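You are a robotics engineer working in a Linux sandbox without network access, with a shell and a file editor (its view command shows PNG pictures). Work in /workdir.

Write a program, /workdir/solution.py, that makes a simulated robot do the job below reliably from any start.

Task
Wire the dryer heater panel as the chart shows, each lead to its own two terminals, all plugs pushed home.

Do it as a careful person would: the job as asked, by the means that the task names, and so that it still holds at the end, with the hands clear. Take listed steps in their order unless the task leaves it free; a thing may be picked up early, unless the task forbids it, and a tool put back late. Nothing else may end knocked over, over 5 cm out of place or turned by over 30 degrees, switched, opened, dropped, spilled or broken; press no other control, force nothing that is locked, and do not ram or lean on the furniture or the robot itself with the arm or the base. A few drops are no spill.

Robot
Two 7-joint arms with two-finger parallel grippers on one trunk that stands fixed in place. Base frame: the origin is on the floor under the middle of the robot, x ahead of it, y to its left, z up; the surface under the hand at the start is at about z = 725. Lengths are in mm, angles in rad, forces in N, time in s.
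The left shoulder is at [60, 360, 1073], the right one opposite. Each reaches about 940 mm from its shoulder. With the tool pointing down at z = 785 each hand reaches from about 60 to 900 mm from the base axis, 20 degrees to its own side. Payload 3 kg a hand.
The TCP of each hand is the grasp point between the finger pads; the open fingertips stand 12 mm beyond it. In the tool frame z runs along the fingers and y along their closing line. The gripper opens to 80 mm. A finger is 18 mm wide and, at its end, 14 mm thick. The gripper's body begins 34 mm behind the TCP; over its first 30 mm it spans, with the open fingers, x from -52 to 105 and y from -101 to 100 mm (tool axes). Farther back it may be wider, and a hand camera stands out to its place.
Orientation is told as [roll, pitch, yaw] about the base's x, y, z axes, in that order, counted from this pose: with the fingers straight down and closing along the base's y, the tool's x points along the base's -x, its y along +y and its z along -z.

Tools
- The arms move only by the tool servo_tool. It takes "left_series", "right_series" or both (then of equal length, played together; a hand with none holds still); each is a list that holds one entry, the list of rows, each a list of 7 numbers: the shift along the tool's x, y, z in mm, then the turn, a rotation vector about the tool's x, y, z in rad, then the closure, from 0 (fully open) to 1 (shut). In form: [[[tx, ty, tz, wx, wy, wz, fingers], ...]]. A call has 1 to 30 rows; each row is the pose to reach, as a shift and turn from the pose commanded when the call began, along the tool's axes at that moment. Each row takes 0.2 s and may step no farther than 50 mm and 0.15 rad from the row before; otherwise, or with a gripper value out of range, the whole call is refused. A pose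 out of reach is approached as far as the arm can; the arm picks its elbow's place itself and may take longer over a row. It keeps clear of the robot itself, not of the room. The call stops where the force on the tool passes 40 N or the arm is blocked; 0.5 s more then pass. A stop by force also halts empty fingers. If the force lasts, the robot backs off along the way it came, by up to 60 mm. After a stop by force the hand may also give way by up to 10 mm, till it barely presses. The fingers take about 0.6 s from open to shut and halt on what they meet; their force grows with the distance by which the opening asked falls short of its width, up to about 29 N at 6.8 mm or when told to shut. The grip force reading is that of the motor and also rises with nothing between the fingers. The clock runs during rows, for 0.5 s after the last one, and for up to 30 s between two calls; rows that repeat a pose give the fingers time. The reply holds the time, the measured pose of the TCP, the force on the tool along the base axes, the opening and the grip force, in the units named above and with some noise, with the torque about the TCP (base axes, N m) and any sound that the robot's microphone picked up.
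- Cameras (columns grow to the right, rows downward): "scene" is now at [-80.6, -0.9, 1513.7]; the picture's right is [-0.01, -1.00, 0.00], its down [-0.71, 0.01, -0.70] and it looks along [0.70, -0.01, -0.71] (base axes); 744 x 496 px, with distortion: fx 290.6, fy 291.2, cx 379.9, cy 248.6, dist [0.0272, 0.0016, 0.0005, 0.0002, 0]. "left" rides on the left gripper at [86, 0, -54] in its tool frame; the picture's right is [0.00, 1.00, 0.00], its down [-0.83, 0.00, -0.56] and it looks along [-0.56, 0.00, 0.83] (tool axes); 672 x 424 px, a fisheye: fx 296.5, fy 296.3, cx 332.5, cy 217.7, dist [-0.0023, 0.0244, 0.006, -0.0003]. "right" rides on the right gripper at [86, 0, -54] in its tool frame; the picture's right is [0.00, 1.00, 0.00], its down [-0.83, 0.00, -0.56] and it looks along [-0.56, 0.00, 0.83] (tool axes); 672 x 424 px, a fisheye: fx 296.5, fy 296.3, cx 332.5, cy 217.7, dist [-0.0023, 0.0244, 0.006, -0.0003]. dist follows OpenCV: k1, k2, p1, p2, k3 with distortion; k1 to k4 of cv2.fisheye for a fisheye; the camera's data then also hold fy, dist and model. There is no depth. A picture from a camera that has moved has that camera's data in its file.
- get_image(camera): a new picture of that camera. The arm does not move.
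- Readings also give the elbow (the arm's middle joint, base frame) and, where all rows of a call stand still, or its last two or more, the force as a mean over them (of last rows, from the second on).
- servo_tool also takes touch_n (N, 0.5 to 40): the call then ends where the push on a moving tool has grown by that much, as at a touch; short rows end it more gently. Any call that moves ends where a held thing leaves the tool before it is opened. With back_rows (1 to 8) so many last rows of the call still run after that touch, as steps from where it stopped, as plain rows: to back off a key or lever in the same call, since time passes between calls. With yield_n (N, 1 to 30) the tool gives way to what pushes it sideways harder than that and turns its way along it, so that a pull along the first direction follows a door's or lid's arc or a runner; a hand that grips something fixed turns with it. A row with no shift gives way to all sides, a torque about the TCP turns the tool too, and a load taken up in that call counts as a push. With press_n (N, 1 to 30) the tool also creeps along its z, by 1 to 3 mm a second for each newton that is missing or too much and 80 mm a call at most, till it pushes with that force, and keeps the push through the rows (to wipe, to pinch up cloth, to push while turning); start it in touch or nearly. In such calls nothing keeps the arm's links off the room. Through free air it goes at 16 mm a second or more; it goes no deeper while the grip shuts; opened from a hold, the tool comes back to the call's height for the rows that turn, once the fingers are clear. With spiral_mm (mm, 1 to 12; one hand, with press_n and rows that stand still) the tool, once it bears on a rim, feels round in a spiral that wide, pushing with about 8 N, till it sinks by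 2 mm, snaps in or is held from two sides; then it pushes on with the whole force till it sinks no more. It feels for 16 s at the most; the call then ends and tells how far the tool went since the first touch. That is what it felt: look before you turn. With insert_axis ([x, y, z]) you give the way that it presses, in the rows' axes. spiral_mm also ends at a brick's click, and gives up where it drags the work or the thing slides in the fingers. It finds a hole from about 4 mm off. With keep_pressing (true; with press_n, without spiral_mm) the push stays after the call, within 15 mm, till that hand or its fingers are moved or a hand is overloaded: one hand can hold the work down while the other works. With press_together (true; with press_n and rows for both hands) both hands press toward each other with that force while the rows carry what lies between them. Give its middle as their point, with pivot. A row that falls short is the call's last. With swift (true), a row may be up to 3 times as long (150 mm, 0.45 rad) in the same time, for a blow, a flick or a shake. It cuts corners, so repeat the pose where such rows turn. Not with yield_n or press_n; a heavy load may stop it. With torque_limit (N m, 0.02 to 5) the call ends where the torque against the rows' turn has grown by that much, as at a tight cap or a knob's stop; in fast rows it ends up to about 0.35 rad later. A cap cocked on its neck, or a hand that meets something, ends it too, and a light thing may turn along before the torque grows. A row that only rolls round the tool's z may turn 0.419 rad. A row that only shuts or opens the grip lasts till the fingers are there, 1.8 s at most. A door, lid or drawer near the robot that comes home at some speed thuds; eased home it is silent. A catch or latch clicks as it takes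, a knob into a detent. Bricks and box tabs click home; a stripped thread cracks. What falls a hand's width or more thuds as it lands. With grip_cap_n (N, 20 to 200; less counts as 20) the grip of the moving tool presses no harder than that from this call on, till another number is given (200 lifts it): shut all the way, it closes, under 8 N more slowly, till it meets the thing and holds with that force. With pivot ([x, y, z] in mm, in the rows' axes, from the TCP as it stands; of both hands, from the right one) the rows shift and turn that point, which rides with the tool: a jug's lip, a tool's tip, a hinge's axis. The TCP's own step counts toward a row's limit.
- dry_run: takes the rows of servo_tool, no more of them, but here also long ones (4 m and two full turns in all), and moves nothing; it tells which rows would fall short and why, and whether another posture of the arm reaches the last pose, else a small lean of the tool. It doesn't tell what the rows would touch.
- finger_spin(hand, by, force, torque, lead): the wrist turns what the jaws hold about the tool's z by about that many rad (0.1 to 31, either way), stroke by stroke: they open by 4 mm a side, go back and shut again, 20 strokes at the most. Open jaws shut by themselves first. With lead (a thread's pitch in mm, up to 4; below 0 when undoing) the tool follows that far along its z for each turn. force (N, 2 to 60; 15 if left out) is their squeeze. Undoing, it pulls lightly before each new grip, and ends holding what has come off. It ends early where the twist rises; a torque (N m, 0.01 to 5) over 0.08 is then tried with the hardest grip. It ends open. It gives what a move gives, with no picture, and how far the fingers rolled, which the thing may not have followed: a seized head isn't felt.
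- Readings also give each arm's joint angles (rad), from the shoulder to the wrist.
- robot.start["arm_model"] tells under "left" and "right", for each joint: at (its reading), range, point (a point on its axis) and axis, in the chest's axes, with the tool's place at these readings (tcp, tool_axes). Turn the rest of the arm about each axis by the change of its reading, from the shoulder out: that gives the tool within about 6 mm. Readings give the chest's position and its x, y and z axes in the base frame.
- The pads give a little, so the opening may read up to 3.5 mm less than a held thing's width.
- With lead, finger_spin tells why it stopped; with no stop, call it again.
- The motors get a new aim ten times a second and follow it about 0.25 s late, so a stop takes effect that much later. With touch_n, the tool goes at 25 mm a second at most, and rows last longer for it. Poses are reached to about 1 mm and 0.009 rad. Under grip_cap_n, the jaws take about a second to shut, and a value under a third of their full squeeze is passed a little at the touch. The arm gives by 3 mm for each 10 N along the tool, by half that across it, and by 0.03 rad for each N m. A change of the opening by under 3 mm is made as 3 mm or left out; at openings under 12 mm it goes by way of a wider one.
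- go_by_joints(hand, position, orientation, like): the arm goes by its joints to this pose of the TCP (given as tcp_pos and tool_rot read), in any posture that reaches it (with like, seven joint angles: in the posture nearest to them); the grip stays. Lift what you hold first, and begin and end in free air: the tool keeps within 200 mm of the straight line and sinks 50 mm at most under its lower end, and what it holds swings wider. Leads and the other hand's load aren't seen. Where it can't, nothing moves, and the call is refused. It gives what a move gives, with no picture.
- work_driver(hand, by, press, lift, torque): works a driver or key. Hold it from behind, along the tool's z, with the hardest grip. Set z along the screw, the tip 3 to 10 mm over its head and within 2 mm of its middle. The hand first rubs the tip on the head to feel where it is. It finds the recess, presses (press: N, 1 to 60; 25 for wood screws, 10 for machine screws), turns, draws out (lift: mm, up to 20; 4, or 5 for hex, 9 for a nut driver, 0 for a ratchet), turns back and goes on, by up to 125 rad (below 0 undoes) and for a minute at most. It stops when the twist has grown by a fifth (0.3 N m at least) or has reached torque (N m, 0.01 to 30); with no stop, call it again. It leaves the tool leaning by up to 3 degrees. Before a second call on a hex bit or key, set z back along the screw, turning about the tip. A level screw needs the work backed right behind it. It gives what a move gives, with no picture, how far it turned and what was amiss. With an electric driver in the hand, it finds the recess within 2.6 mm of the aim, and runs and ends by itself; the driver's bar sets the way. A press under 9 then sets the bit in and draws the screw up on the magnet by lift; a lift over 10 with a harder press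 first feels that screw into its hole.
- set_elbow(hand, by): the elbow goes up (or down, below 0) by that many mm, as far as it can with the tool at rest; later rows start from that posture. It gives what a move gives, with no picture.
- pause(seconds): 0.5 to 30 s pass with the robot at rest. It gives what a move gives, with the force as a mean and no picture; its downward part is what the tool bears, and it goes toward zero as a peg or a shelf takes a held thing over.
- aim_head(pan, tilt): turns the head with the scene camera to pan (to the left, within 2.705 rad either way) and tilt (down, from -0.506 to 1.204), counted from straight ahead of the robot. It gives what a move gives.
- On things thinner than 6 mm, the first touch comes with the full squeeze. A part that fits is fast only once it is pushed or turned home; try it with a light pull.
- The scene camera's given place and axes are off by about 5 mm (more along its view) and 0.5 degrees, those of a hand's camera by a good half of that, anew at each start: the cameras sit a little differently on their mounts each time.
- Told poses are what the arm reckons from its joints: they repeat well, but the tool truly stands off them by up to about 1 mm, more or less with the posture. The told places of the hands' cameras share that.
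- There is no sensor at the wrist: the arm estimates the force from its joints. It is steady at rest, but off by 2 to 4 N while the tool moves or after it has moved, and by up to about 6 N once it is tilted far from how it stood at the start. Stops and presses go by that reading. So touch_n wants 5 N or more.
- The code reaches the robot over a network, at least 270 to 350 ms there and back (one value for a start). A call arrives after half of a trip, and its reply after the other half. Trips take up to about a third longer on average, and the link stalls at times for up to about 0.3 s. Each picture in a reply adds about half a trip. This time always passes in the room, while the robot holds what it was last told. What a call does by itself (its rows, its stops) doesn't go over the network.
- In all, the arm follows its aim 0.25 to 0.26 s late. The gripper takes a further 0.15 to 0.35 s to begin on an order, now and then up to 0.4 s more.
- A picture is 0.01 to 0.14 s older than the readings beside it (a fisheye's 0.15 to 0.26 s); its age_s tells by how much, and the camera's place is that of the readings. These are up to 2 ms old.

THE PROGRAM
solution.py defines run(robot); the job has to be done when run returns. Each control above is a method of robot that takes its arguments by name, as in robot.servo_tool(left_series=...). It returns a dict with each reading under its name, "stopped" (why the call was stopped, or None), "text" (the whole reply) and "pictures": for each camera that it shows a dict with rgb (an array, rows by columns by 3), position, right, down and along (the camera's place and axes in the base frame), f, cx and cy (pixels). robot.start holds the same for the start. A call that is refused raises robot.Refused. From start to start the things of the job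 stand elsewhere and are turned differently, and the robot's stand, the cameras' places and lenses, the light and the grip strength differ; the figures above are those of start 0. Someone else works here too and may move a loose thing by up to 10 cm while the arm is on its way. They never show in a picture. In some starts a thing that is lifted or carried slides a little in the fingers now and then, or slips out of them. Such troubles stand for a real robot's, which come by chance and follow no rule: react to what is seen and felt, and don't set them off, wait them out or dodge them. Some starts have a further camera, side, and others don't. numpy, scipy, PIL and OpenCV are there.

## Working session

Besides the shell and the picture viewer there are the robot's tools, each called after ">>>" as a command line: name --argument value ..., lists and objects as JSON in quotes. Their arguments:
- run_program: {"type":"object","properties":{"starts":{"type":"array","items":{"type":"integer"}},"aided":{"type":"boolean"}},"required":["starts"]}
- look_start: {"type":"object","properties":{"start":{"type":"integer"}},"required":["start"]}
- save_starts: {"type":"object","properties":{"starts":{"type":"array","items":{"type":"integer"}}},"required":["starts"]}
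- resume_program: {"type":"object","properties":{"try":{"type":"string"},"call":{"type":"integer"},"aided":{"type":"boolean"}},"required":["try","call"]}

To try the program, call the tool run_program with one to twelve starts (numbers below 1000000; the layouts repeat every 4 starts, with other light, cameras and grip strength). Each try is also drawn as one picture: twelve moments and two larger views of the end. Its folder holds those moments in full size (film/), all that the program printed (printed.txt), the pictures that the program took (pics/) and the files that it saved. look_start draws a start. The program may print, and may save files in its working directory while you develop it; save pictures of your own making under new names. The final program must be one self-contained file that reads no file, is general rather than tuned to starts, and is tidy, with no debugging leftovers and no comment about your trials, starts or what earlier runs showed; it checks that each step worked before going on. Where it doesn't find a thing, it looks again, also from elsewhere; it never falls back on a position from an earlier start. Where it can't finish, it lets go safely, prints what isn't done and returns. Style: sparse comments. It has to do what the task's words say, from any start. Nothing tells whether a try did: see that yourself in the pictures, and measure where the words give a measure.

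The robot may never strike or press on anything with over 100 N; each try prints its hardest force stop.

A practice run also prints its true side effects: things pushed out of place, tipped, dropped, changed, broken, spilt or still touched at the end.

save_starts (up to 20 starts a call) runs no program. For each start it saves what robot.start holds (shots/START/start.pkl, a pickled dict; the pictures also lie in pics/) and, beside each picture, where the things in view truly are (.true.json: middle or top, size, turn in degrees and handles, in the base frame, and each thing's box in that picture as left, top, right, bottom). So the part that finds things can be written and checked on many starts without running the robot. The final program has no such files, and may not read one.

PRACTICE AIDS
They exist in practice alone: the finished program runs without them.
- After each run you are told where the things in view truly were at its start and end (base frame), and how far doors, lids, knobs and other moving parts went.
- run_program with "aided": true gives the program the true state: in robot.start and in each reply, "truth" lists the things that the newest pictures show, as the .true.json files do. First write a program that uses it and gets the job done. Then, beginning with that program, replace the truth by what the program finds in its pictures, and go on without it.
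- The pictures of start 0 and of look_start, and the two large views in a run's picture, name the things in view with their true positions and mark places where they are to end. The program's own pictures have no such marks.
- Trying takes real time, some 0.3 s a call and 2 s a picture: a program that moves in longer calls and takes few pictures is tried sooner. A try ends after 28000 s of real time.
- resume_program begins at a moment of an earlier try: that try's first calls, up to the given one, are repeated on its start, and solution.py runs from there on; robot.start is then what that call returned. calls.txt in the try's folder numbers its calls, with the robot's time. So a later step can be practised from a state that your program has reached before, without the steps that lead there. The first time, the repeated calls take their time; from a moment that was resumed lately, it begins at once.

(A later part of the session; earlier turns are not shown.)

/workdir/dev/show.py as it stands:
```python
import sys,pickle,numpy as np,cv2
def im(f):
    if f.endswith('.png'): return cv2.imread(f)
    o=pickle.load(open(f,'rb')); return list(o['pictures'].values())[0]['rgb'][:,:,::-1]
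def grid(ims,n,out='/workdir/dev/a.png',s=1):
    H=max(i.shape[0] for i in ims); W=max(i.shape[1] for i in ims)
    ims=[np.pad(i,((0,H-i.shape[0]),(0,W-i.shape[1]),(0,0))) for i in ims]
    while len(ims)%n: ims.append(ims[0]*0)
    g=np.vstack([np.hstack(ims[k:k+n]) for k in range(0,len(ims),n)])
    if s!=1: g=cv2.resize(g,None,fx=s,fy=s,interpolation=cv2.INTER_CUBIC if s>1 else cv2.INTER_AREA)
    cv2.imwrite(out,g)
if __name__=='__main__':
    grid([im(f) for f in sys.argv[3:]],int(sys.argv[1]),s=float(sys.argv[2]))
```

```bash
cd /workdir && ls && cat build.sh && wc -l src/* dev/x2.py && cat src/m0_head.py src/m1_arm.py src/m2_cam.py
```

```text
__pycache__
build.sh
dev
pics
runs
shots
solution.py
src
start0
#!/bin/bash
cd /workdir; cat src/m[0-9]*.py "$@" > solution.py; python3 -m py_compile solution.py && wc -l solution.py
   36 src/dbg.py
   65 src/m0_head.py
   83 src/m1_arm.py
   56 src/m2_cam.py
  127 src/m3a_panel.py
   93 src/m3b_leads.py
  121 src/m4_rig.py
  248 src/m5_job.py
   29 dev/x2.py
  858 total
"""Wire the heater panel as its chart shows.

Each lead is lifted by one end. Each hand in turn takes the plug that hangs
down, so that both plugs end up pin down in the fingers; then the two are
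pushed into their terminals one after the other.
"""
import itertools
import re

import cv2
import numpy as np
from scipy import ndimage, optimize, sparse
from scipy.sparse import csgraph
from scipy.spatial import cKDTree
from scipy.spatial.transform import Rotation

HANDS = ("left", "right")
SIDE = {"left": 1, "right": -1}
OTHER = {"left": "right", "right": "left"}
UP = np.array([0.0, 0.0, 1.0])
TABLE_Z = 725.0


class Trouble(Exception):
    """A step did not work out."""


# ---------------------------------------------------------------- geometry

def unit(v):
    v = np.asarray(v, float)
    return v / (np.linalg.norm(v, axis=-1, keepdims=True) + 1e-12)


def norm(v):
    return np.linalg.norm(v, axis=-1)


def heading(yaw):
    return np.array([np.cos(np.radians(yaw)), np.sin(np.radians(yaw)), 0.0])


def bearing(v):
    return float(np.degrees(np.arctan2(v[1], v[0])))


def turn(vector):
    return cv2.Rodrigues(np.asarray(vector, float))[0]


def turn_vector(R):
    return Rotation.from_matrix(R).as_rotvec()


def attitude(yaw, pitch=90.0):
    """Tool axes with the fingers `pitch` degrees below level and the camera behind them."""
    ahead, s, c = heading(yaw), np.sin(np.radians(pitch)), np.cos(np.radians(pitch))
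    x, z = -UP * c - ahead * s, ahead * c - UP * s
    return np.column_stack([x, np.cross(z, x), z])


def between(a, b, share):
    return a[0] + (b[0] - a[0]) * share, a[1] @ turn(turn_vector(a[1].T @ b[1]) * share)


class Arm:
    """Kinematics of one arm."""

    REST = np.array([0.1, 0.5, 0.2, 1.9, 0.0, 1.0, -0.6])
    EASE = np.array([0.7, 0.2, 0.7, 0.1, 0.25, 0.5, 0.03])

    def __init__(self, start, hand):
        model = start["arm_model"][hand]
        axes, origin = np.array(start["chest axes"]).T, np.array(start["chest position"])
        self.at = np.array(model["at"])
        self.low, self.high = np.array(model["range"]).T
        self.points = np.array(model["point"]) @ axes.T + origin
        self.axes = unit(model["axis"]) @ axes.T
        self.tcp = axes @ np.array(model["tcp"]) + origin
        self.R = Rotation.from_matrix(axes @ np.array(model["tool_axes"]).T).as_matrix()
        self.cross = np.array([np.cross(np.eye(3), a) for a in self.axes])

    def forward(self, q):
        angle = (q - self.at)[:, None, None]
        turns = np.eye(3) + np.sin(angle) * self.cross + (1 - np.cos(angle)) * self.cross @ self.cross
        R, shift, points, axes = np.eye(3), np.zeros(3), np.zeros((7, 3)), np.zeros((7, 3))
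        for i in range(7):
            points[i], axes[i] = R @ self.points[i] + shift, R @ self.axes[i]
            R = R @ turns[i]
            shift = points[i] - R @ self.points[i]
        return R @ self.tcp + shift, R @ self.R, points, axes

    def solve(self, p, R):
        """An easy posture that reaches the pose, or None."""
        q, low, high = self.REST.copy(), self.low + 0.35, self.high - 0.35
        low[3] = 0.6
        for i in range(60):
            tcp, now, points, axes = self.forward(q)
            error = np.r_[(p - tcp) / 300, cv2.Rodrigues(R @ now.T)[0].ravel()]
            J = np.r_[np.cross(axes, tcp - points).T / 300, axes.T]
            over, weight = q - np.clip(q, low, high), min(1e5, 30 * 2.0 ** i)
            damping = self.EASE + 20 * (over != 0) + 0.5 + 0.05 * weight * norm(error)
            step = np.linalg.solve(weight * J.T @ J + np.diag(damping),
                                   weight * J.T @ error - self.EASE * (q - self.REST) - 20 * over)
            size = np.abs(step).max() + 1e-12
            q = np.clip(q + step * min(1, 0.4 / size), self.low + 0.03, self.high - 0.03)
            if i > 12 and size < 2e-3:
                break
        return q if norm(error) < 2e-3 else None

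    def strain(self, p, R):
        """How near to its limits the arm is in this pose; inf if out of reach."""
        q = self.solve(p, R)
        if q is None:
            return np.inf
        room = np.minimum(q - self.low, self.high - q)
        room[3] = min(room[3], q[3] - 0.45)
        return float(np.sum(np.maximum(0, 0.45 - room) ** 2) * 10 + 0.1 * self.EASE @ (q - self.REST) ** 2)


def hull(gap):
    """The gripper as boxes (low corner, high corner) in the tool frame."""
    tip, root = gap / 2 + 14, gap / 2 + 27
    return np.array([[[-9, -tip, -5], [9, tip, 12]], [[-10, -root, -34], [10, root, -5]],
                     [[-21, -101, -100], [21, 101, -34]], [[-52, -16, -81], [-21, 16, -42]],
                     [[72, -15, -79], [100, 15, -46]], [[21, -15, -100], [107, 15, -62]],
                     [[-46, -46, -290], [46, 46, -100]]], float)


def clearance(pose, points, gap=12.0):
    """Signed distance of each point from the gripper."""
    boxes, local = hull(gap), ((points - pose[0]) @ pose[1])[:, None]
    out = np.maximum(boxes[:, 0] - local, local - boxes[:, 1])
    return (norm(np.maximum(out, 0)) + np.minimum(out.max(-1), 0)).min(-1)


def skin(pose, gap=12.0):
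    """Points on the edges of the gripper's boxes."""
    shares = np.array([s for s in itertools.product(np.linspace(0, 1, 5), repeat=3)
                       if sum(v in (0, 1) for v in s) >= 2])
    boxes = hull(gap)[:, None]
    return (boxes[:, :, 0] + shares * (boxes[:, :, 1] - boxes[:, :, 0])).reshape(-1, 3) @ pose[1].T + pose[0]


def hands_apart(a, b):
    return min(clearance(a, skin(b)).min(), clearance(b, skin(a)).min())


# ------------------------------------------------------------------ cameras

CAMERA_AT = np.array([86.0, 0.0, -54.0])
CAMERA_ALONG = unit([-0.56, 0.0, 0.83])


def viewpoint(target, yaw, pitch, distance):
    R = attitude(yaw, pitch)
    return np.asarray(target, float) - R @ (CAMERA_AT + CAMERA_ALONG * distance), R


class View:
    """One picture of a hand's fisheye camera."""

    def __init__(self, picture, hand, pose, mount=np.zeros(6)):
        self.hand, self.pose, self.rgb = hand, pose, np.ascontiguousarray(picture["rgb"])
        self.told_p = np.array(picture["position"], float)
        self.told_R = Rotation.from_matrix(np.c_[picture["right"], picture["down"], picture["along"]]).as_matrix()
        self.focal = np.array([picture["f"], picture.get("fy", picture["f"])])
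        self.centre = np.array([picture["cx"], picture["cy"]])
        self.lens = np.r_[picture["dist"][3::-1], 1.0]
        self.remount(mount)

    def remount(self, mount):
        """Correct the camera's told place by a shift and a turn in its own axes."""
        self.p, self.R = self.told_p + self.told_R @ mount[:3], self.told_R @ turn(mount[3:])

    def project(self, points):
        v = (np.asarray(points, float) - self.p) @ self.R
        r = np.hypot(v[..., 0], v[..., 1]) + 1e-9
        angle = np.arctan2(r, v[..., 2])
        return v[..., :2] * (angle * np.polyval(self.lens, angle ** 2) / r)[..., None] * self.focal + self.centre

    def ray(self, pixels):
        m = (np.asarray(pixels, float) - self.centre) / self.focal
        angle = r = norm(m) + 1e-9
        for _ in range(10):
            angle = r / np.polyval(self.lens, angle ** 2)
        return np.concatenate([m * (np.sin(angle) / r)[..., None], np.cos(angle)[..., None]], -1) @ self.R.T

    def on_level(self, pixels, z):
        ray = self.ray(pixels)
        return self.p + ray * ((z - self.p[2]) / ray[..., 2])[..., None]

    def sees(self, points):
        """Whether the points are in the picture and clear of the open gripper."""
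        u, v = np.moveaxis((self.project(points) - self.centre) / self.focal, -1, 0)
        fingers = (v > 0.2) & (np.abs(u) > 0.3)
        return (np.hypot(u, v) < 1.08) & (v > -0.69) & (v < 0.5) & ~fingers

    def sample(self, points, image=None):
        """The picture's values at a grid of points in space."""
        pixels = self.project(points).astype(np.float32)
        return cv2.remap(self.rgb if image is None else image, pixels, None, cv2.INTER_LINEAR)
```

```bash
cd /workdir && cat src/m3a_panel.py src/m3b_leads.py
```

```text
# -------------------------------------------------------------------- panel

BLOCK_Z = 761.5
TERMINALS = np.array([[x, y, 0] for x in (-50, 50) for y in (169, 131, 19, -19, -131, -169)], float)
PALE = (2, 3, 8, 9)


def level_grid(origin, yaw, half, pitch):
    """Points of a level patch: rows run along the heading, columns to its left."""
    a, b = (np.arange(-round(h / pitch), round(h / pitch) + 1) * pitch for h in half)
    return origin + a[:, None, None] * heading(yaw) + b[None, :, None] * heading(yaw + 90)


def peak(score):
    """Row and column of the highest score, between pixels."""
    at = np.array(np.unravel_index(np.argmax(score), score.shape))
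    fine = at.astype(float)
    for axis, step in enumerate(np.eye(2, dtype=int)):
        if 0 < at[axis] < score.shape[axis] - 1:
            low, mid, high = (score[tuple(at + k * step)] for k in (-1, 0, 1))
            fine[axis] += 0.5 * (high - low) / (2 * mid - low - high + 1e-12)
    return fine


class Panel:
    def __init__(self, centre, yaw):
        self.centre, self.yaw = np.asarray(centre, float), yaw
        self.R = turn(UP * np.radians(yaw))
        self.sockets = self.centre + TERMINALS @ self.R.T

    def distance(self, points, inset=0):
        """Distance from the base plate, seen from above."""
        local = (np.asarray(points) - self.centre) @ self.R
        return norm(np.maximum(np.abs(local[..., :2] + [15, 0]) - [92, 211 - inset], 0))


def find_panel(views):
    """Rough place of the panel, from its pattern of dark and pale blocks."""
    best, pitch = (0, None), 3.0
    middles = (TERMINALS[::2, :2] + TERMINALS[1::2, :2]) / 2 - [9, 0]
    for yaw in np.arange(-40, 41, 2.0):
        grid = level_grid(np.array([740, 0, BLOCK_Z]), yaw, (280, 480), pitch)
        contrast = []
        for view in views:
            shade = np.log(view.sample(grid).mean(-1).astype(np.float32) + 25)
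            step = cv2.blur(shade, (21, 9)) - cv2.blur(shade, (41, 25))
            contrast.append(np.where(view.sees(grid), step, np.nan))
        seen = np.isfinite(contrast).sum(0)
        contrast = np.nansum(contrast, 0) / np.maximum(seen, 1)
        score = sum(np.tanh(ndimage.shift(contrast, -m / pitch, order=1) * (2 if 2 * i in PALE else -1.2))
                    for i, m in enumerate(middles))
        if score.max() > best[0]:
            best = score.max(), Panel(grid[np.unravel_index(score.argmax(), score.shape)], yaw)
    return best[1] if best[0] > 1.8 else None


def hole_scores(view, grid, pitch, pale):
    """How much each point of the grid looks like the middle of a terminal's hole."""
    reach = round(6.5 / pitch)
    r = np.hypot(*np.mgrid[-reach:reach + 1, -reach:reach + 1]) * pitch
    shape = np.clip(r - 2.4, 0, 1) if pale else np.exp(-(r - 3.6) ** 2 / 1.2) - 0.35 * (r < 2.8)
    patch = np.pad(view.sample(grid).mean(-1).astype(np.float32), reach, "edge")
    return cv2.matchTemplate(patch, shape.astype(np.float32), cv2.TM_CCOEFF_NORMED)


def match_terminals(view, rough):
    """The panel's place to a millimetre or two, from its pattern of holes."""
    pitch, best = 0.7, (0, None)
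    grid = level_grid(rough.centre, rough.yaw, (130, 230), pitch)
    maps = [ndimage.maximum_filter(hole_scores(view, grid, pitch, pale) * view.sees(grid), 4) for pale in (0, 1)]
    middle, reach = np.array(grid.shape[:2]) // 2, 48
    for yaw in np.arange(-9, 9.1, 0.5):
        spots = np.round(middle + (TERMINALS @ turn(UP * np.radians(yaw)).T)[:, :2] / pitch).astype(int)
        score = sum(maps[i in PALE][r - reach:r + reach + 1, c - reach:c + reach + 1] ** 2
                    for i, (r, c) in enumerate(spots))
        if score.max() > best[0]:
            at = np.round(middle + peak(cv2.blur(score, (3, 3))) - reach).astype(int)
            best = score.max(), Panel(grid[tuple(at)], rough.yaw + yaw)
    return best[1] if best[0] > 4 else None


def sight_holes(view, panel, reach):
    """(terminal, pixel) of each hole that the view shows well, within `reach` of where it is expected."""
    pitch, scores = 0.25, {}
    for i, socket in enumerate(panel.sockets):
        sight = view.p - socket
        if view.sees(socket) and sight[2] > 0.4 * norm(sight) and norm(sight) ** 2 / sight[2] < 520:
            grid = level_grid(socket, 0, (reach + 7,) * 2, pitch)
            scores[i] = hole_scores(view, grid, pitch, i in PALE)[28:-28, 28:-28]
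    if not scores:
        return []
    common = peak(sum(cv2.blur(ndimage.maximum_filter(s, 15), (7, 7)) ** 2 for s in scores.values()))
    found, cells = [], np.moveaxis(np.indices((round(2 * reach / pitch) + 1,) * 2), 0, -1)
    for i, score in scores.items():
        score = np.where(norm(cells - common) * pitch < 4.5, score, 0)
        at = peak(score)
        if score.max() > 0.6 and norm(at - common) * pitch < 4:
            found.append((i, view.project(panel.sockets[i] + np.r_[at * pitch - reach, 0])))
    return found


def calibrate(views, panel):
    """Fit the panel's place and the true mounts of both cameras to the holes seen."""
    prior = np.tile([1 / 3, 1 / 3, 1 / 7, 150, 150, 150], 2)
    x = np.r_[panel.centre, panel.yaw, np.zeros(12 + 3 * len(views))]

    def apply(x):
        mounts = dict(zip(HANDS, x[4:16].reshape(2, 6)))
        for view in views:
            view.remount(mounts[view.hand])
        return Panel(x[:3], x[3]), mounts

    def errors(x):
        sockets, slack = apply(x)[0].sockets, x[16:].reshape(-1, 3)
        misses = [(view.project(sockets[i] + s) - pixel) / 0.4
                  for view, holes, s in zip(views, sightings, slack) for i, pixel in holes]
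        return np.r_[np.ravel(misses), x[4:16] * prior, x[16:] / 0.4, (x[2] - BLOCK_Z) / 3]

    for reach in (20, 3):
        sightings = [sight_holes(view, apply(x)[0], reach) for view in views]
        if any(sum(len(s) for v, s in zip(views, sightings) if v.hand == h) < 12 for h in HANDS):
            raise Trouble("too few terminals seen")
        x = optimize.least_squares(errors, x, loss="soft_l1", f_scale=2.0, x_scale="jac").x
    calibrate.info = (x, errors(x), sightings)
    return apply(x)


# -------------------------------------------------------------------- leads

HUES = {"red": (-14, 9), "orange": (9, 30), "yellow": (30, 62), "blue": (-155, -108), "purple": (-108, -55)}
COLOURS = (*HUES, "white")
CORD = 230.0


def colour_strength(ratio, colour):
    """How strongly a picture, divided by the colour of its ground, shows this colour."""
    r, g, b = np.moveaxis(ratio, -1, 0)
    high, low = ratio.max(-1), ratio.min(-1)
    if colour == "white":
        return np.maximum(low - 1, 0) * (low > 0.72 * high)
    hue = np.degrees(np.arctan2(np.sqrt(3) * (g - b), 2 * r - g - b))
    return (high - low) * ((hue > HUES[colour][0]) & (hue <= HUES[colour][1]) & (low < 0.7 * high))


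def colour_mask(ratio, colour):
    strength = colour_strength(ratio, colour)
    return strength > np.maximum(0.4, 0.45 * ndimage.maximum_filter(strength, 7))


class Lead:
    """A lead as it lies: its middle line, from end to end, and its width along it."""

    STEP = 3.0

    def __init__(self, points):
        near = cKDTree(points).sparse_distance_matrix(cKDTree(points), 14, output_type="coo_matrix").tocsr()
        end = np.argmax(csgraph.dijkstra(near, indices=0))
        bins = (csgraph.dijkstra(near, indices=end) / self.STEP).astype(int)
        count = np.bincount(bins)
        filled, steps = np.flatnonzero(count), np.arange(len(count))
        self.line = np.column_stack([np.interp(steps, filled, np.bincount(bins, c)[filled] / count[filled])
                                     for c in points.T])
        self.width, self.points, self.bins = count / self.STEP, points, bins
        self.length = len(count) * self.STEP

    def holds(self):
        """Places to take it by: (point, yaw toward the far end, distance from the near plug)."""
        found, last = [], len(self.line) - 1
        for order in (np.arange(last + 1), np.arange(last, -1, -1)):
            bulk = np.convolve(self.width[order[:14]], np.ones(8) / 8, "valid")
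            first = int(np.argmax(bulk))
            if not 8 < bulk[first] < 18:
                continue
            body = self.points[np.isin(self.bins, order[first:first + 8])].mean(0)
            whole = self.points[np.isin(self.bins, order[first:first + 14])]
            along = np.linalg.svd(whole - whole.mean(0), full_matrices=False)[2][0]
            found.append((body, bearing(along * np.sign(along @ (whole.mean(0) - body))), 0.0))
            for i in range(first + 16, min(first + 32, last - 3), 2):
                if 1 < self.width[order[i - 3:i + 4]].min():
                    along = self.line[order[i + 3]] - self.line[order[i - 3]]
                    found.append((self.line[order[i]], bearing(along), (i - first - 4) * self.STEP))
        return found


class TableTop:
    """A view laid flat on the table, a millimetre to the pixel."""

    def __init__(self, view, panel, middle, half):
        self.grid = level_grid(np.r_[middle[:2], TABLE_Z + 3], 0, half, 1.0)
        flat = view.sample(self.grid)
        rough = cv2.medianBlur(flat[::2, ::2].copy(), 25)
        ground = cv2.resize(rough, flat.shape[1::-1]).astype(np.float32) + 2
        self.ratio = (flat + np.float32(2)) / ground
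        self.seen = view.sees(self.grid)
        through = view.p + (self.grid - view.p) * (view.p[2] - BLOCK_Z) / (view.p[2] - TABLE_Z)
        self.bare = (panel.distance(self.grid) > 4) & (panel.distance(through, 18) > 0)

    def lead(self, colour, shortest=110):
        mask = colour_mask(self.ratio, colour) & self.seen & (self.bare | (colour != "white"))
        _, labels, stats, _ = cv2.connectedComponentsWithStats(mask.astype(np.uint8))
        mask &= (stats[:, cv2.CC_STAT_AREA] > (60 if colour == "white" else 14))[labels]
        points = self.grid[mask][:, :2]
        if not 100 < len(points) < 15000:
            return None
        pairs = cKDTree(points).query_pairs(13.9, output_type="ndarray")
        links = sparse.coo_matrix((np.ones(len(pairs)), pairs.T), (len(points),) * 2)
        groups = csgraph.connected_components(links, directed=False)[1]
        leads = [Lead(points[groups == g]) for g in np.flatnonzero(np.bincount(groups) > 250)]
        leads = [lead for lead in leads if shortest < lead.length < 380
                 and np.percentile(lead.width, 35) < 8 and lead.holds()]
        return max(leads, key=lambda lead: lead.length, default=None)

    def clutter(self, lead):
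        """Points on the table that are taken by something else than this lead."""
        taken = np.any([colour_mask(self.ratio, c) for c in COLOURS], 0) & self.seen & self.bare
        points = self.grid[cv2.blur(taken.astype(np.float32), (3, 3)) > 0.6][:, :2]
        own = np.r_[lead.points, *(a + np.outer([3, 6, 9], unit(a - b)) for a, b in lead.line[[[0, 8], [-1, -9]]])]
        return points[cKDTree(own).query(points)[0] > 3.5]
```

```bash
cd /workdir && cat src/m4_rig.py src/m5_job.py src/dbg.py dev/x2.py dev/env2.py
```

```text
# ------------------------------------------------------------------- motion

class Rig:
    """The robot, with moves given as poses in the base frame."""

    DOWN = np.diag([-1.0, 1.0, -1.0])

    def __init__(self, robot):
        self.robot, self.reading = robot, robot.start
        self.arms = {h: Arm(robot.start, h) for h in HANDS}
        self.opening = {h: 80.0 for h in HANDS}
        self.mount = {h: np.zeros(6) for h in HANDS}
        self.aim = {h: self.pose(h) for h in HANDS}
        self.sounds = []

    def call(self, name, **arguments):
        reply = getattr(self.robot, name)(**arguments)
        if "left_tcp_pos" in reply:
            self.reading = reply
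        self.sounds += re.findall(r"snap|pop", " ".join(re.findall(r"heard.*", reply["text"])))
        return reply

    def pose(self, hand):
        R = Rotation.from_euler("xyz", self.reading[hand + "_tool_rot"]).as_matrix() @ self.DOWN
        return np.array(self.reading[hand + "_tcp_pos"], float), R

    def gap(self, hand):
        return self.reading[hand + "_finger_gap"]

    def force(self, hand):
        return np.array(self.reading[hand + "_contact_force"], float)

    def look(self, hand):
        picture = self.call("get_image", camera=hand)["pictures"][hand]
        return View(picture, hand, self.pose(hand), self.mount[hand])

    def wait(self, seconds):
        self.call("pause", seconds=seconds)

    def origin(self, hand):
        """The pose that rows count from: the last aim where a load holds the hand off it."""
        return self.aim[hand] if norm(self.aim[hand][0] - self.pose(hand)[0]) > 2.5 else self.pose(hand)

    def play(self, tracks, **options):
        series = {}
        for hand, track in tracks.items():
            p0, R0 = self.origin(hand)
            closure = 1 - self.opening[hand] / 80
            series[hand + "_series"] = [[np.r_[R0.T @ (p - p0), turn_vector(R0.T @ R), closure].tolist()
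                                         for p, R in track]]
        reply = self.call("servo_tool", **series, **options)
        short = "out of reach" in reply["text"] and any(self.miss(h, tracks[h][-1]) > 3 for h in tracks)
        stopped = reply["stopped"] or ("it fell short" if short else None)
        for hand, track in tracks.items():
            self.aim[hand] = self.pose(hand) if stopped else track[-1]
        return stopped

    def move(self, paths, step=30.0, **options):
        """Lead one or both hands through equally many poses; returns why it stopped, if it did."""
        tracks, last = {h: [] for h in paths}, {h: self.origin(h) for h in paths}
        for goals in zip(*paths.values()):
            goals = dict(zip(paths, goals))
            rows = max(max(norm(goals[h][0] - last[h][0]) / step,
                           norm(turn_vector(last[h][1].T @ goals[h][1])) / 0.11) for h in paths)
            for share in np.linspace(0, 1, int(rows) + 2)[1:]:
                for h in paths:
                    tracks[h].append(between(last[h], goals[h], share))
            last = goals
        for first in range(0, len(tracks[next(iter(paths))]), 30):
            part = {h: track[first:first + 30] for h, track in tracks.items()}
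            stopped = self.play(part, **options)
            if stopped:
                return stopped
        return None

    def miss(self, hand, pose):
        p, R = self.pose(hand)
        return norm(p - pose[0]) + 60 * norm(turn_vector(R.T @ pose[1]))

    def go(self, hand, *poses, **options):
        stopped = self.move({hand: poses}, **options)
        if stopped:
            raise Trouble(f"the {hand} hand was stopped: {stopped}")

    def go_both(self, paths, **options):
        stopped = self.move(paths, **options)
        if stopped:
            raise Trouble(f"the hands were stopped: {stopped}")

    def settle(self, hand, pose):
        for _ in range(3):
            if norm(self.pose(hand)[0] - pose[0]) < 0.45:
                break
            self.go(hand, pose)

    def swing(self, hand, pose):
        """Go by the joints, which also brings the arm into an easy posture."""
        posture = self.arms[hand].solve(*pose)
        if posture is None:
            raise Trouble(f"a pose is out of the {hand} hand's reach")
        angles = Rotation.from_matrix(pose[1] @ self.DOWN).as_euler("xyz")
        try:
            self.call("go_by_joints", hand=hand, position=pose[0].tolist(), orientation=angles.tolist(),
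                      like=posture.tolist())
            self.aim[hand] = self.pose(hand)
        except self.robot.Refused:
            self.go(hand, pose)
        if self.miss(hand, pose) > 10:
            raise Trouble(f"the {hand} hand did not arrive")

    def fingers(self, hand, opening):
        self.opening[hand] = opening
        self.play({hand: [self.origin(hand)]})
        for _ in range(3):
            gap = self.gap(hand)
            if abs(gap - opening) < 2 or (opening == 0 and gap < 14):
                break
            self.wait(0.5)
        return self.gap(hand)


# ---------------------------------------------------------------------- job

PIN, NOSE = 9.0, 21.0
LEAN = 26.0
SEAT = np.array([0.5, 0.0, 8.8])


class Grip:
    """Where a plug sits in a hand: its middle and the way its pin points, in the tool frame."""

    def __init__(self, middle=SEAT, lean=LEAN):
        self.middle, self.lean = np.array(middle, float), lean
        self.axis = np.array([np.sin(np.radians(lean)), 0, np.cos(np.radians(lean))])
        self.tip = self.middle + NOSE * self.axis

    def pose(self, tip, yaw):
        """The hand's pose with the plug upright and its tip at this point."""
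        R = attitude(yaw, 90 - self.lean)
        return tip - R @ self.tip, R


def arch(a, b):
    """The likely course of a cord between two plugged terminals."""
    share = np.linspace(0, 1, 17)[:, None]
    rise = 2.05 * np.sqrt(max(CORD ** 2 - 1.1 * norm(b - a) ** 2, 0)) * share * (1 - share)
    return a + (b - a) * share ** 2 * (3 - 2 * share) + UP * (33 + rise * 0.85)


def shortfall(distance, wanted):
    return np.maximum(0, 1 - np.asarray(distance) / wanted) ** 2


def shifted(pose, by):
    return pose[0] + by, pose[1]


class Job:
    def __init__(self, robot):
        self.rig = Rig(robot)
        self.panel, self.wiring = None, {}
        self.plugged = {}

    # ---- places

    def stage(self):
        """Where plugs change hands: over the bare table in front of the panel."""
        return np.r_[(self.panel.centre - self.panel.R[:, 0] * 172)[:2], TABLE_Z + 70]

    def station(self, hand, back, up, facing, pitch):
        """A pose on the hand's own side of the stage, facing it."""
        yaw = -facing * SIDE[hand]
        return self.stage() - heading(yaw) * back + UP * up, attitude(yaw, pitch)

    def park(self, hand):
        self.rig.swing(hand, (np.array([520.0, SIDE[hand] * 380, 1000]), attitude(-25 * SIDE[hand], 85)))

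    def posts(self):
        return np.reshape([self.panel.sockets[i] + UP * h for i in self.plugged for h in (5, 15, 25, 35)], (-1, 3))

    def arches(self):
        return np.reshape([arch(*self.panel.sockets[list(pair)]) for pair in self.wiring.values()
                           if all(i in self.plugged for i in pair)], (-1, 3))

    def crowding(self, pose, posts, gap=12):
        """Cost of the plugs and cords that stand in the gripper's way."""
        return (30 * shortfall(clearance(pose, posts, gap) - 6, 14).sum()
                + 0.15 * shortfall(clearance(pose, self.arches(), gap), 15).sum())

    # ---- survey

    def survey(self):
        rig = self.rig
        rough = find_panel([rig.look(h) for h in HANDS])
        views = []
        self.park("right")
        for hand in HANDS:
            side = SIDE[hand]
            for aim, yaw, pitch, distance in (([0, 0], -20, 90, 280), ([0, 50], -75, 65, 220),
                                              ([0, 50], 20, 95, 220), ([-30, 70], -40, 110, 190)):
                target = rough.centre + [aim[0], aim[1] * side, 0]
                pose = viewpoint(target, yaw * side, pitch, distance)
                if rig.arms[hand].solve(*pose) is not None:
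                    rig.swing(hand, pose)
                    views.append(rig.look(hand))
            self.park(hand)
        self.panel, rig.mount = calibrate(views, match_terminals(views[0], rough))

    # ---- lifting a lead

    def table_view(self, hand):
        middle = self.panel.centre + [-15, SIDE[hand] * 320, TABLE_Z - BLOCK_Z]
        self.rig.fingers(hand, 80)
        self.rig.swing(hand, viewpoint(middle, -5 * SIDE[hand], 105, 320))
        return TableTop(self.rig.look(hand), self.panel, middle, (250, 260))

    def best_hold(self, hand, top, lead):
        clutter, best = top.clutter(lead), (np.inf, None)
        clutter = np.c_[clutter, np.full(len(clutter), TABLE_Z + 3)]
        for point, yaw, inward in lead.holds():
            pose, opening = (np.r_[point, TABLE_Z + 13], attitude(yaw)), 18 if inward else 26
            cost = (inward > 0) + inward / 60 + abs(yaw) / 180 + self.rig.arms[hand].strain(*pose)
            tips = pose[0] + np.array([[x, y * (opening / 2 + 14), 0] for x in (-9, 9) for y in (-1, 1)]) @ pose[1].T
            cost += 6 * shortfall(self.panel.distance(tips).min(), 5)
            cost += 4 * min(1.5, shortfall(clearance(pose, clutter, opening).min(initial=99), 5))
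            cost += self.crowding(pose, self.posts(), opening)
            if cost < best[0]:
                best = cost, (pose, opening, inward)
        return best

    def lift(self, hand, colour, hold):
        rig = self.rig
        pose = hold[0]
        rig.swing(hand, shifted(pose, UP * 190))
        rig.go(hand, shifted(pose, UP * 130))
        top = TableTop(rig.look(hand), self.panel, pose[0] + [40, 0, 0], (150, 120))
        lead = top.lead(colour, 70)
        hold = lead and self.best_hold(hand, top, lead)[1]
        if not hold:
            raise Trouble(f"the {colour} lead is no longer where it was")
        pose, opening, inward = hold
        rig.opening[hand] = opening
        rig.go(hand, shifted(pose, UP * 130), shifted(pose, UP * 16), step=20)
        rig.move({hand: [shifted(pose, -UP * 3)]}, step=2, touch_n=12)
        print("touch", rig.pose(hand)[0], pose[0], inward, rig.force(hand))
        rig.go(hand, shifted(rig.pose(hand), UP * (0.3 if inward else 1.0)))
        print("gap", rig.fingers(hand, 0))
        place = self.station(hand, 50, CORD + 4 - inward, 65, 90)
        high = np.r_[pose[0][:2], place[0][2]]
        rig.go(hand, shifted(pose, UP * 30), (high, pose[1]), (np.r_[place[0][0], high[1:]], pose[1]), place, step=18)

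    # ---- taking a hanging plug

    def take(self, hand, colour):
        rig, yaw = self.rig, -85 * SIDE[hand]
        ahead, left = heading(yaw), heading(yaw + 90)
        rig.opening[hand] = 80
        watch = self.station(hand, 85, 55, 85, 80)
        if norm(rig.pose(hand)[0] - watch[0]) > 150:
            rig.swing(hand, self.station(hand, 170, 130, 85, 80))
        rig.go(hand, watch)
        middle, axis = self.hanging(hand, colour)
        R = turn(ahead * np.radians(10) * SIDE[hand]) @ attitude(yaw, 90 - LEAN)
        goal = (middle - R @ SEAT - left * 11 * SIDE[hand], R)
        rig.opening[hand] = 64
        rig.go(hand, shifted(goal, -ahead * 60))
        rig.go(hand, goal, step=8)
        rig.settle(hand, goal)
        self.before(hand, colour)
        print("gap", rig.fingers(hand, 0))
        self.before(hand, colour)

    def swap(self, low):
        """The lower hand rises; the other sinks and lets its end hang."""
        rig, high = self.rig, OTHER[low]
        rig.go_both({low: [self.station(low, *s, 90 - LEAN) for s in ((70, 30, 80), (70, 120, 75), (42, 185, 65))],
                     high: [self.station(high, *s) for s in ((70, 170, 70, 80), (70, 100, 80, 70), (55, 45, 85, 70))]},
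                    step=15)
        rig.fingers(high, 80)

    def abreast(self, low):
        high = OTHER[low]
        self.rig.go_both({low: [self.station(low, *s) for s in ((45, 0, 85, 66), (75, -10, 85, 80))],
                          high: [self.station(high, *s) for s in ((70, 110, 80, 66), (75, -10, 85, 80))]}, step=15)

    # ---- plugging in

    def yaws(self, hand, terminal, mate, grip, posts):
        """(cost, yaw) of the ways a hand can stand over a terminal, best first."""
        socket, found = self.panel.sockets[terminal], []
        for yaw in SIDE[hand] * np.arange(-110, 31, 10):
            pose = grip.pose(socket - UP * PIN, yaw)
            behind = max(0, -unit(self.panel.sockets[mate] - socket) @ heading(yaw))
            cost = self.rig.arms[hand].strain(*pose) + self.crowding(pose, posts, 26) + behind
            if np.isfinite(cost):
                found.append((cost, yaw))
        return sorted(found)

    def plan(self, pair, grips):
        """Which hand plugs which terminal first, how it stands, and where the other waits meanwhile."""
        options = []
        for first, (a, b) in itertools.product(HANDS, (pair, pair[::-1])):
            second, socket = OTHER[first], self.panel.sockets[a]
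            later = self.yaws(second, b, a, grips[second], np.r_[self.posts(), socket + np.outer([5, 20, 35], UP)])
            crossed = SIDE[first] * (self.panel.sockets[b] - socket)[1] > 30
            for cost, yaw in self.yaws(first, a, b, grips[first], self.posts())[:3] if later and not crossed else []:
                options.append((cost + later[0][0], first, a, b, yaw, later[0][1]))
        best = (np.inf, None)
        for cost, first, a, b, yaw, later in sorted(options):
            if cost > best[0]:
                break
            second, socket = OTHER[first], self.panel.sockets[a]
            seated = grips[first].pose(socket - UP * PIN, yaw)
            for way, facing in itertools.product(range(-30, 61, 30), (50, 75, 100)):
                spot = socket + heading(-SIDE[first] * (90 + way)) * 125 + UP * 80
                waiting = grips[second].pose(spot, SIDE[first] * facing)
                room = min(hands_apart(shifted(seated, UP * h), waiting) for h in (0, 50))
                total = cost + 20 * shortfall(room, 45) + self.crowding(waiting, self.posts())
                total += abs(SIDE[first] * facing - later) / 300 + norm(spot - self.panel.sockets[b]) / 1000
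                if total < best[0]:
                    total += self.rig.arms[second].strain(*waiting)
                    if total < best[0]:
                        best = total, (first, a, b, yaw, later, waiting, room)
        print("plan", best[0], best[1][:5], best[1][5][0], best[1][6])
        return best[1][:6]

    def push_in(self, hand, terminal, grip, yaw):
        rig, socket = self.rig, self.panel.sockets[terminal]
        for off in (0, 3.5, -3.5):
            level = grip.pose(socket + heading(yaw) * off, yaw)
            rig.go(hand, shifted(level, UP * 4), step=10)
            rig.settle(hand, shifted(level, UP * 4))
            rig.sounds.clear()
            self.before(hand, None, 'hover')
            stopped = rig.move({hand: [shifted(level, -UP * 26)]}, step=1.1, touch_n=25)
            print("push", terminal + 1, off, "depth", level[0] - rig.pose(hand)[0], rig.force(hand), rig.sounds)
            if "snap" in rig.sounds:
                return
        raise Trouble("no snap")

    def let_go(self, hand, yaw, height):
        rig = self.rig
        rig.go(hand, rig.pose(hand), step=4)
        rig.fingers(hand, 28)
        back = shifted(rig.pose(hand), UP * 15 - heading(yaw) * 18)
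        rig.go(hand, back, shifted(back, UP * height - heading(yaw) * 25), step=10)

    def wire(self, colour, grips):
        rig = self.rig
        first, a, b, yaw, later, waiting = self.plan(self.wiring[colour], grips)
        second, sockets = OTHER[first], self.panel.sockets
        above = grips[first].pose(sockets[a] + UP * 30, yaw)
        abreast = {h: self.station(h, 75, 160, 75, 70) for h in HANDS}
        rig.go_both({first: [abreast[first], shifted(above, UP * 110), above],
                     second: [abreast[second], shifted(waiting, UP * 110), waiting]}, step=20)
        self.push_in(first, a, grips[first], yaw)
        self.plugged[a] = colour
        rig.look(second)
        self.let_go(first, yaw, 130)
        rig.go(first, shifted(rig.pose(first), [-60, SIDE[first] * 130, 50]))
        rig.go(second, grips[second].pose(sockets[b] + UP * 70, later), step=15)
        rig.look(first)
        self.push_in(second, b, grips[second], later)
        self.plugged[b] = colour
        rig.look(first)
        self.let_go(second, later, 170)
        rig.look(first)



# ---- development only
import pickle as _pk, time as _time, os as _os
np.set_printoptions(precision=1, suppress=True, linewidth=200)
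_call = Rig.call
def _logged(self, name, **k):
    self.n = getattr(self, 'n', 0) + 1
    o = _call(self, name, **k)
    self.reply = o
    extra = [l for l in o['text'].split('\n') if l.strip() and not any(l.startswith(s) for s in ('t:', 'left_', 'right_', 'chest', 'head ', 'left joints', 'right joints'))]
    if name != 'get_image' and (extra or o['stopped']):
        print('   [%d %s t=%s] %s' % (self.n, name, o.get('t'), [e[:150].replace('the force on the tool changed by as much as was asked; the commanded pose now lies on the row', 'TOUCH').split("'s line")[0] for e in extra]))
    if name == 'get_image':
        self.truth = o.get('truth')
    return o
Rig.call = _logged
_look = Rig.look
def _saved(self, hand, tag=''):
    v = _look(self, hand)
    pic = dict(self.reply['pictures'][hand])
    pic['rgb'] = cv2.imencode('.png', pic['rgb'])[1]
    import sys
    who = tag or sys._getframe(1).f_code.co_name
    v.n = self.n
    _pk.dump(dict(pic=pic, hand=hand, pose=v.pose, mount=self.mount[hand], truth=self.truth, gap=self.gap(hand), other=self.pose(OTHER[hand]), other_gap=self.gap(OTHER[hand]), note=getattr(self, 'note', None)), open('v%04d_%s_%s.pkl' % (self.n, hand, who), 'wb'))
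    return v
Rig.look = _saved

_MODEL = {'left': {'at': [0.15882, 0.20525, 0.11414, 1.98165, -0.02845, 0.95644, 0.28658], 'range': [[-2.86234, 2.86234], [-1.72788, 1.72788], [-2.86234, 2.86234], [0.10472, 3.03687], [-2.86234, 2.86234], [-0.57596, 3.12414], [-3.64774, 2.07694]], 'point': [[60.0, 360.0, 0.0], [60.0, 360.0, 0.0], [123.6, 349.8, 309.4], [201.4, 327.8, 292.7], [548.5, 227.8, 138.6], [548.5, 227.8, 138.6], [632.9, 202.9, 31.5]], 'axis': [[0.0, 0.0, -1.0], [0.1582, 0.9874, 0.0], [-0.2013, 0.0323, -0.979], [0.2672, 0.9634, -0.0232], [-0.7835, 0.2312, 0.5767], [0.2831, 0.9591, 0.0], [0.0004, -0.0002, 1.0]], 'slides': [False, False, False, False, False, False, False], 'tcp': [632.8, 203.0, -68.5], 'tool_axes': [[-1.0, 0.0005, 0.0004], [0.0005, 1.0, 0.0002], [-0.0004, 0.0002, -1.0]]}, 'right': {'at': [0.2248, -0.05096, 0.07924, 2.36841, 0.00576, 0.82449, 0.30037], 'range': [[-2.86234, 2.86234], [-1.72788, 1.72788], [-2.86234, 2.86234], [0.10472, 3.03687], [-2.86234, 2.86234], [-0.57596, 3.12414], [-3.64774, 2.07694]], 'point': [[60.0, -360.0, 0.0], [60.0, -360.0, 0.0], [44.3, -363.6, 315.6], [122.9, -338.9, 319.8], [445.5, -238.6, 119.5], [445.5, -238.6, 119.5], [529.5, -212.6, 12.5]], 'axis': [[0.0, 0.0, 1.0], [-0.2229, 0.9748, 0.0], [-0.0497, -0.0114, 0.9987], [-0.2992, 0.9542, -0.004], [0.7011, 0.217, -0.6793], [-0.2955, 0.9553, 0.0002], [-0.0004, 0.0, -1.0]], 'slides': [False, False, False, False, False, False, False], 'tcp': [529.5, -212.6, -87.5], 'tool_axes': [[-1.0, 0.0003, 0.0004], [0.0003, 1.0, 0.0], [-0.0004, 0.0, -1.0]]}}
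_init = Rig.__init__
def _resumed(self, robot):
    if 'arm_model' not in robot.start:
        robot.start['arm_model'] = _MODEL
    _init(self, robot)
    self.opening = {h: (0 if self.gap(h) < 14 else min(80, self.gap(h))) for h in HANDS}
Rig.__init__ = _resumed
def truth_plugs(rig,colour):
    return [t for t in rig.truth if t['name']==colour+' plug']
def _hanging(self,hand,colour):
    rig=self.rig; rig.note=colour; out=[]
    for w in (2,4,4):
        rig.wait(w)
        rig.look(OTHER[hand],'hang'); T=truth_plugs(rig,colour); rig.look(hand,'hang'); T=truth_plugs(rig,colour)+T
        t=min(T,key=lambda t:round(t['centre'][2]/20)); out+=[t['centre']-self.stage(),t['tilt']]
    print('hanging',*out)
    return np.array(t['centre']),-UP
Job.hanging=_hanging
def _measure(self,hand,colour,tag='held'):
    rig=self.rig; rig.look(hand,tag); p,R=rig.pose(hand); colour=colour or rig.note
    t=min(truth_plugs(rig,colour),key=lambda t:norm(t['centre']-p)); m=R.T@(t['centre']-p)
    print(tag,hand,m,'tilt',t['tilt'],'gap',rig.gap(hand)); return Grip(m,t['tilt']+10)
Job.before=lambda s,h,c,tag='grasp':_measure(s,h,c,tag)
def run(robot):
    job=Job(robot); rig=job.rig; job.survey(); print(job.panel.centre)
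    job.wiring={c:(a-1,b-1) for c,a,b in (('purple',8,9),('blue',5,10),('orange',4,11),('yellow',6,12),('red',2,3),('white',1,7))}
    for colour in job.wiring:
        hand='left' if colour in('blue','yellow','orange') else 'right'
        print('=====',colour,rig.n,rig.reading['t'])
        top=job.table_view(hand); cost,hold=job.best_hold(hand,top,top.lead(colour)); print('hold cost',cost)
        job.lift(hand,colour,hold)
        job.take(OTHER[hand],colour)
        job.swap(OTHER[hand]); job.take(hand,colour); job.abreast(hand)
        grips={h:_measure(job,h,colour) for h in HANDS}
        job.wire(colour,grips)
        for h in HANDS: job.park(h)
import sys,glob,pickle,os,time
sys.path.insert(0,'/workdir/dev')
for _f in sorted(glob.glob('/workdir/src/m[0-9]*.py')): exec(compile(open(_f).read(),_f,'exec'))
from show import grid
np.set_printoptions(precision=2,suppress=True,linewidth=200)
ST=pickle.load(open('/workdir/shots/0/start.pkl','rb'))
ARM={h:Arm(ST,h) for h in HANDS}
def load(f,mount=None):
    d=pickle.load(open(f,'rb')); pic=dict(d['pic']); pic['rgb']=cv2.imdecode(pic['rgb'],1)
    v=View(pic,d['hand'],d['pose'],d['mount'] if mount is None else mount); v.d=d; v.f=f; return v
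def startviews(i):
    s=pickle.load(open(f'/workdir/shots/{i}/start.pkl','rb'))
    return [View(s['pictures'][h],h,(np.array(s[h+'_tcp_pos']),Rotation.from_euler('xyz',s[h+'_tool_rot']).as_matrix()@Rig.DOWN)) for h in HANDS]
def bgr(v): return np.ascontiguousarray((v.rgb if hasattr(v,'rgb') else v)[:,:,::-1])
```

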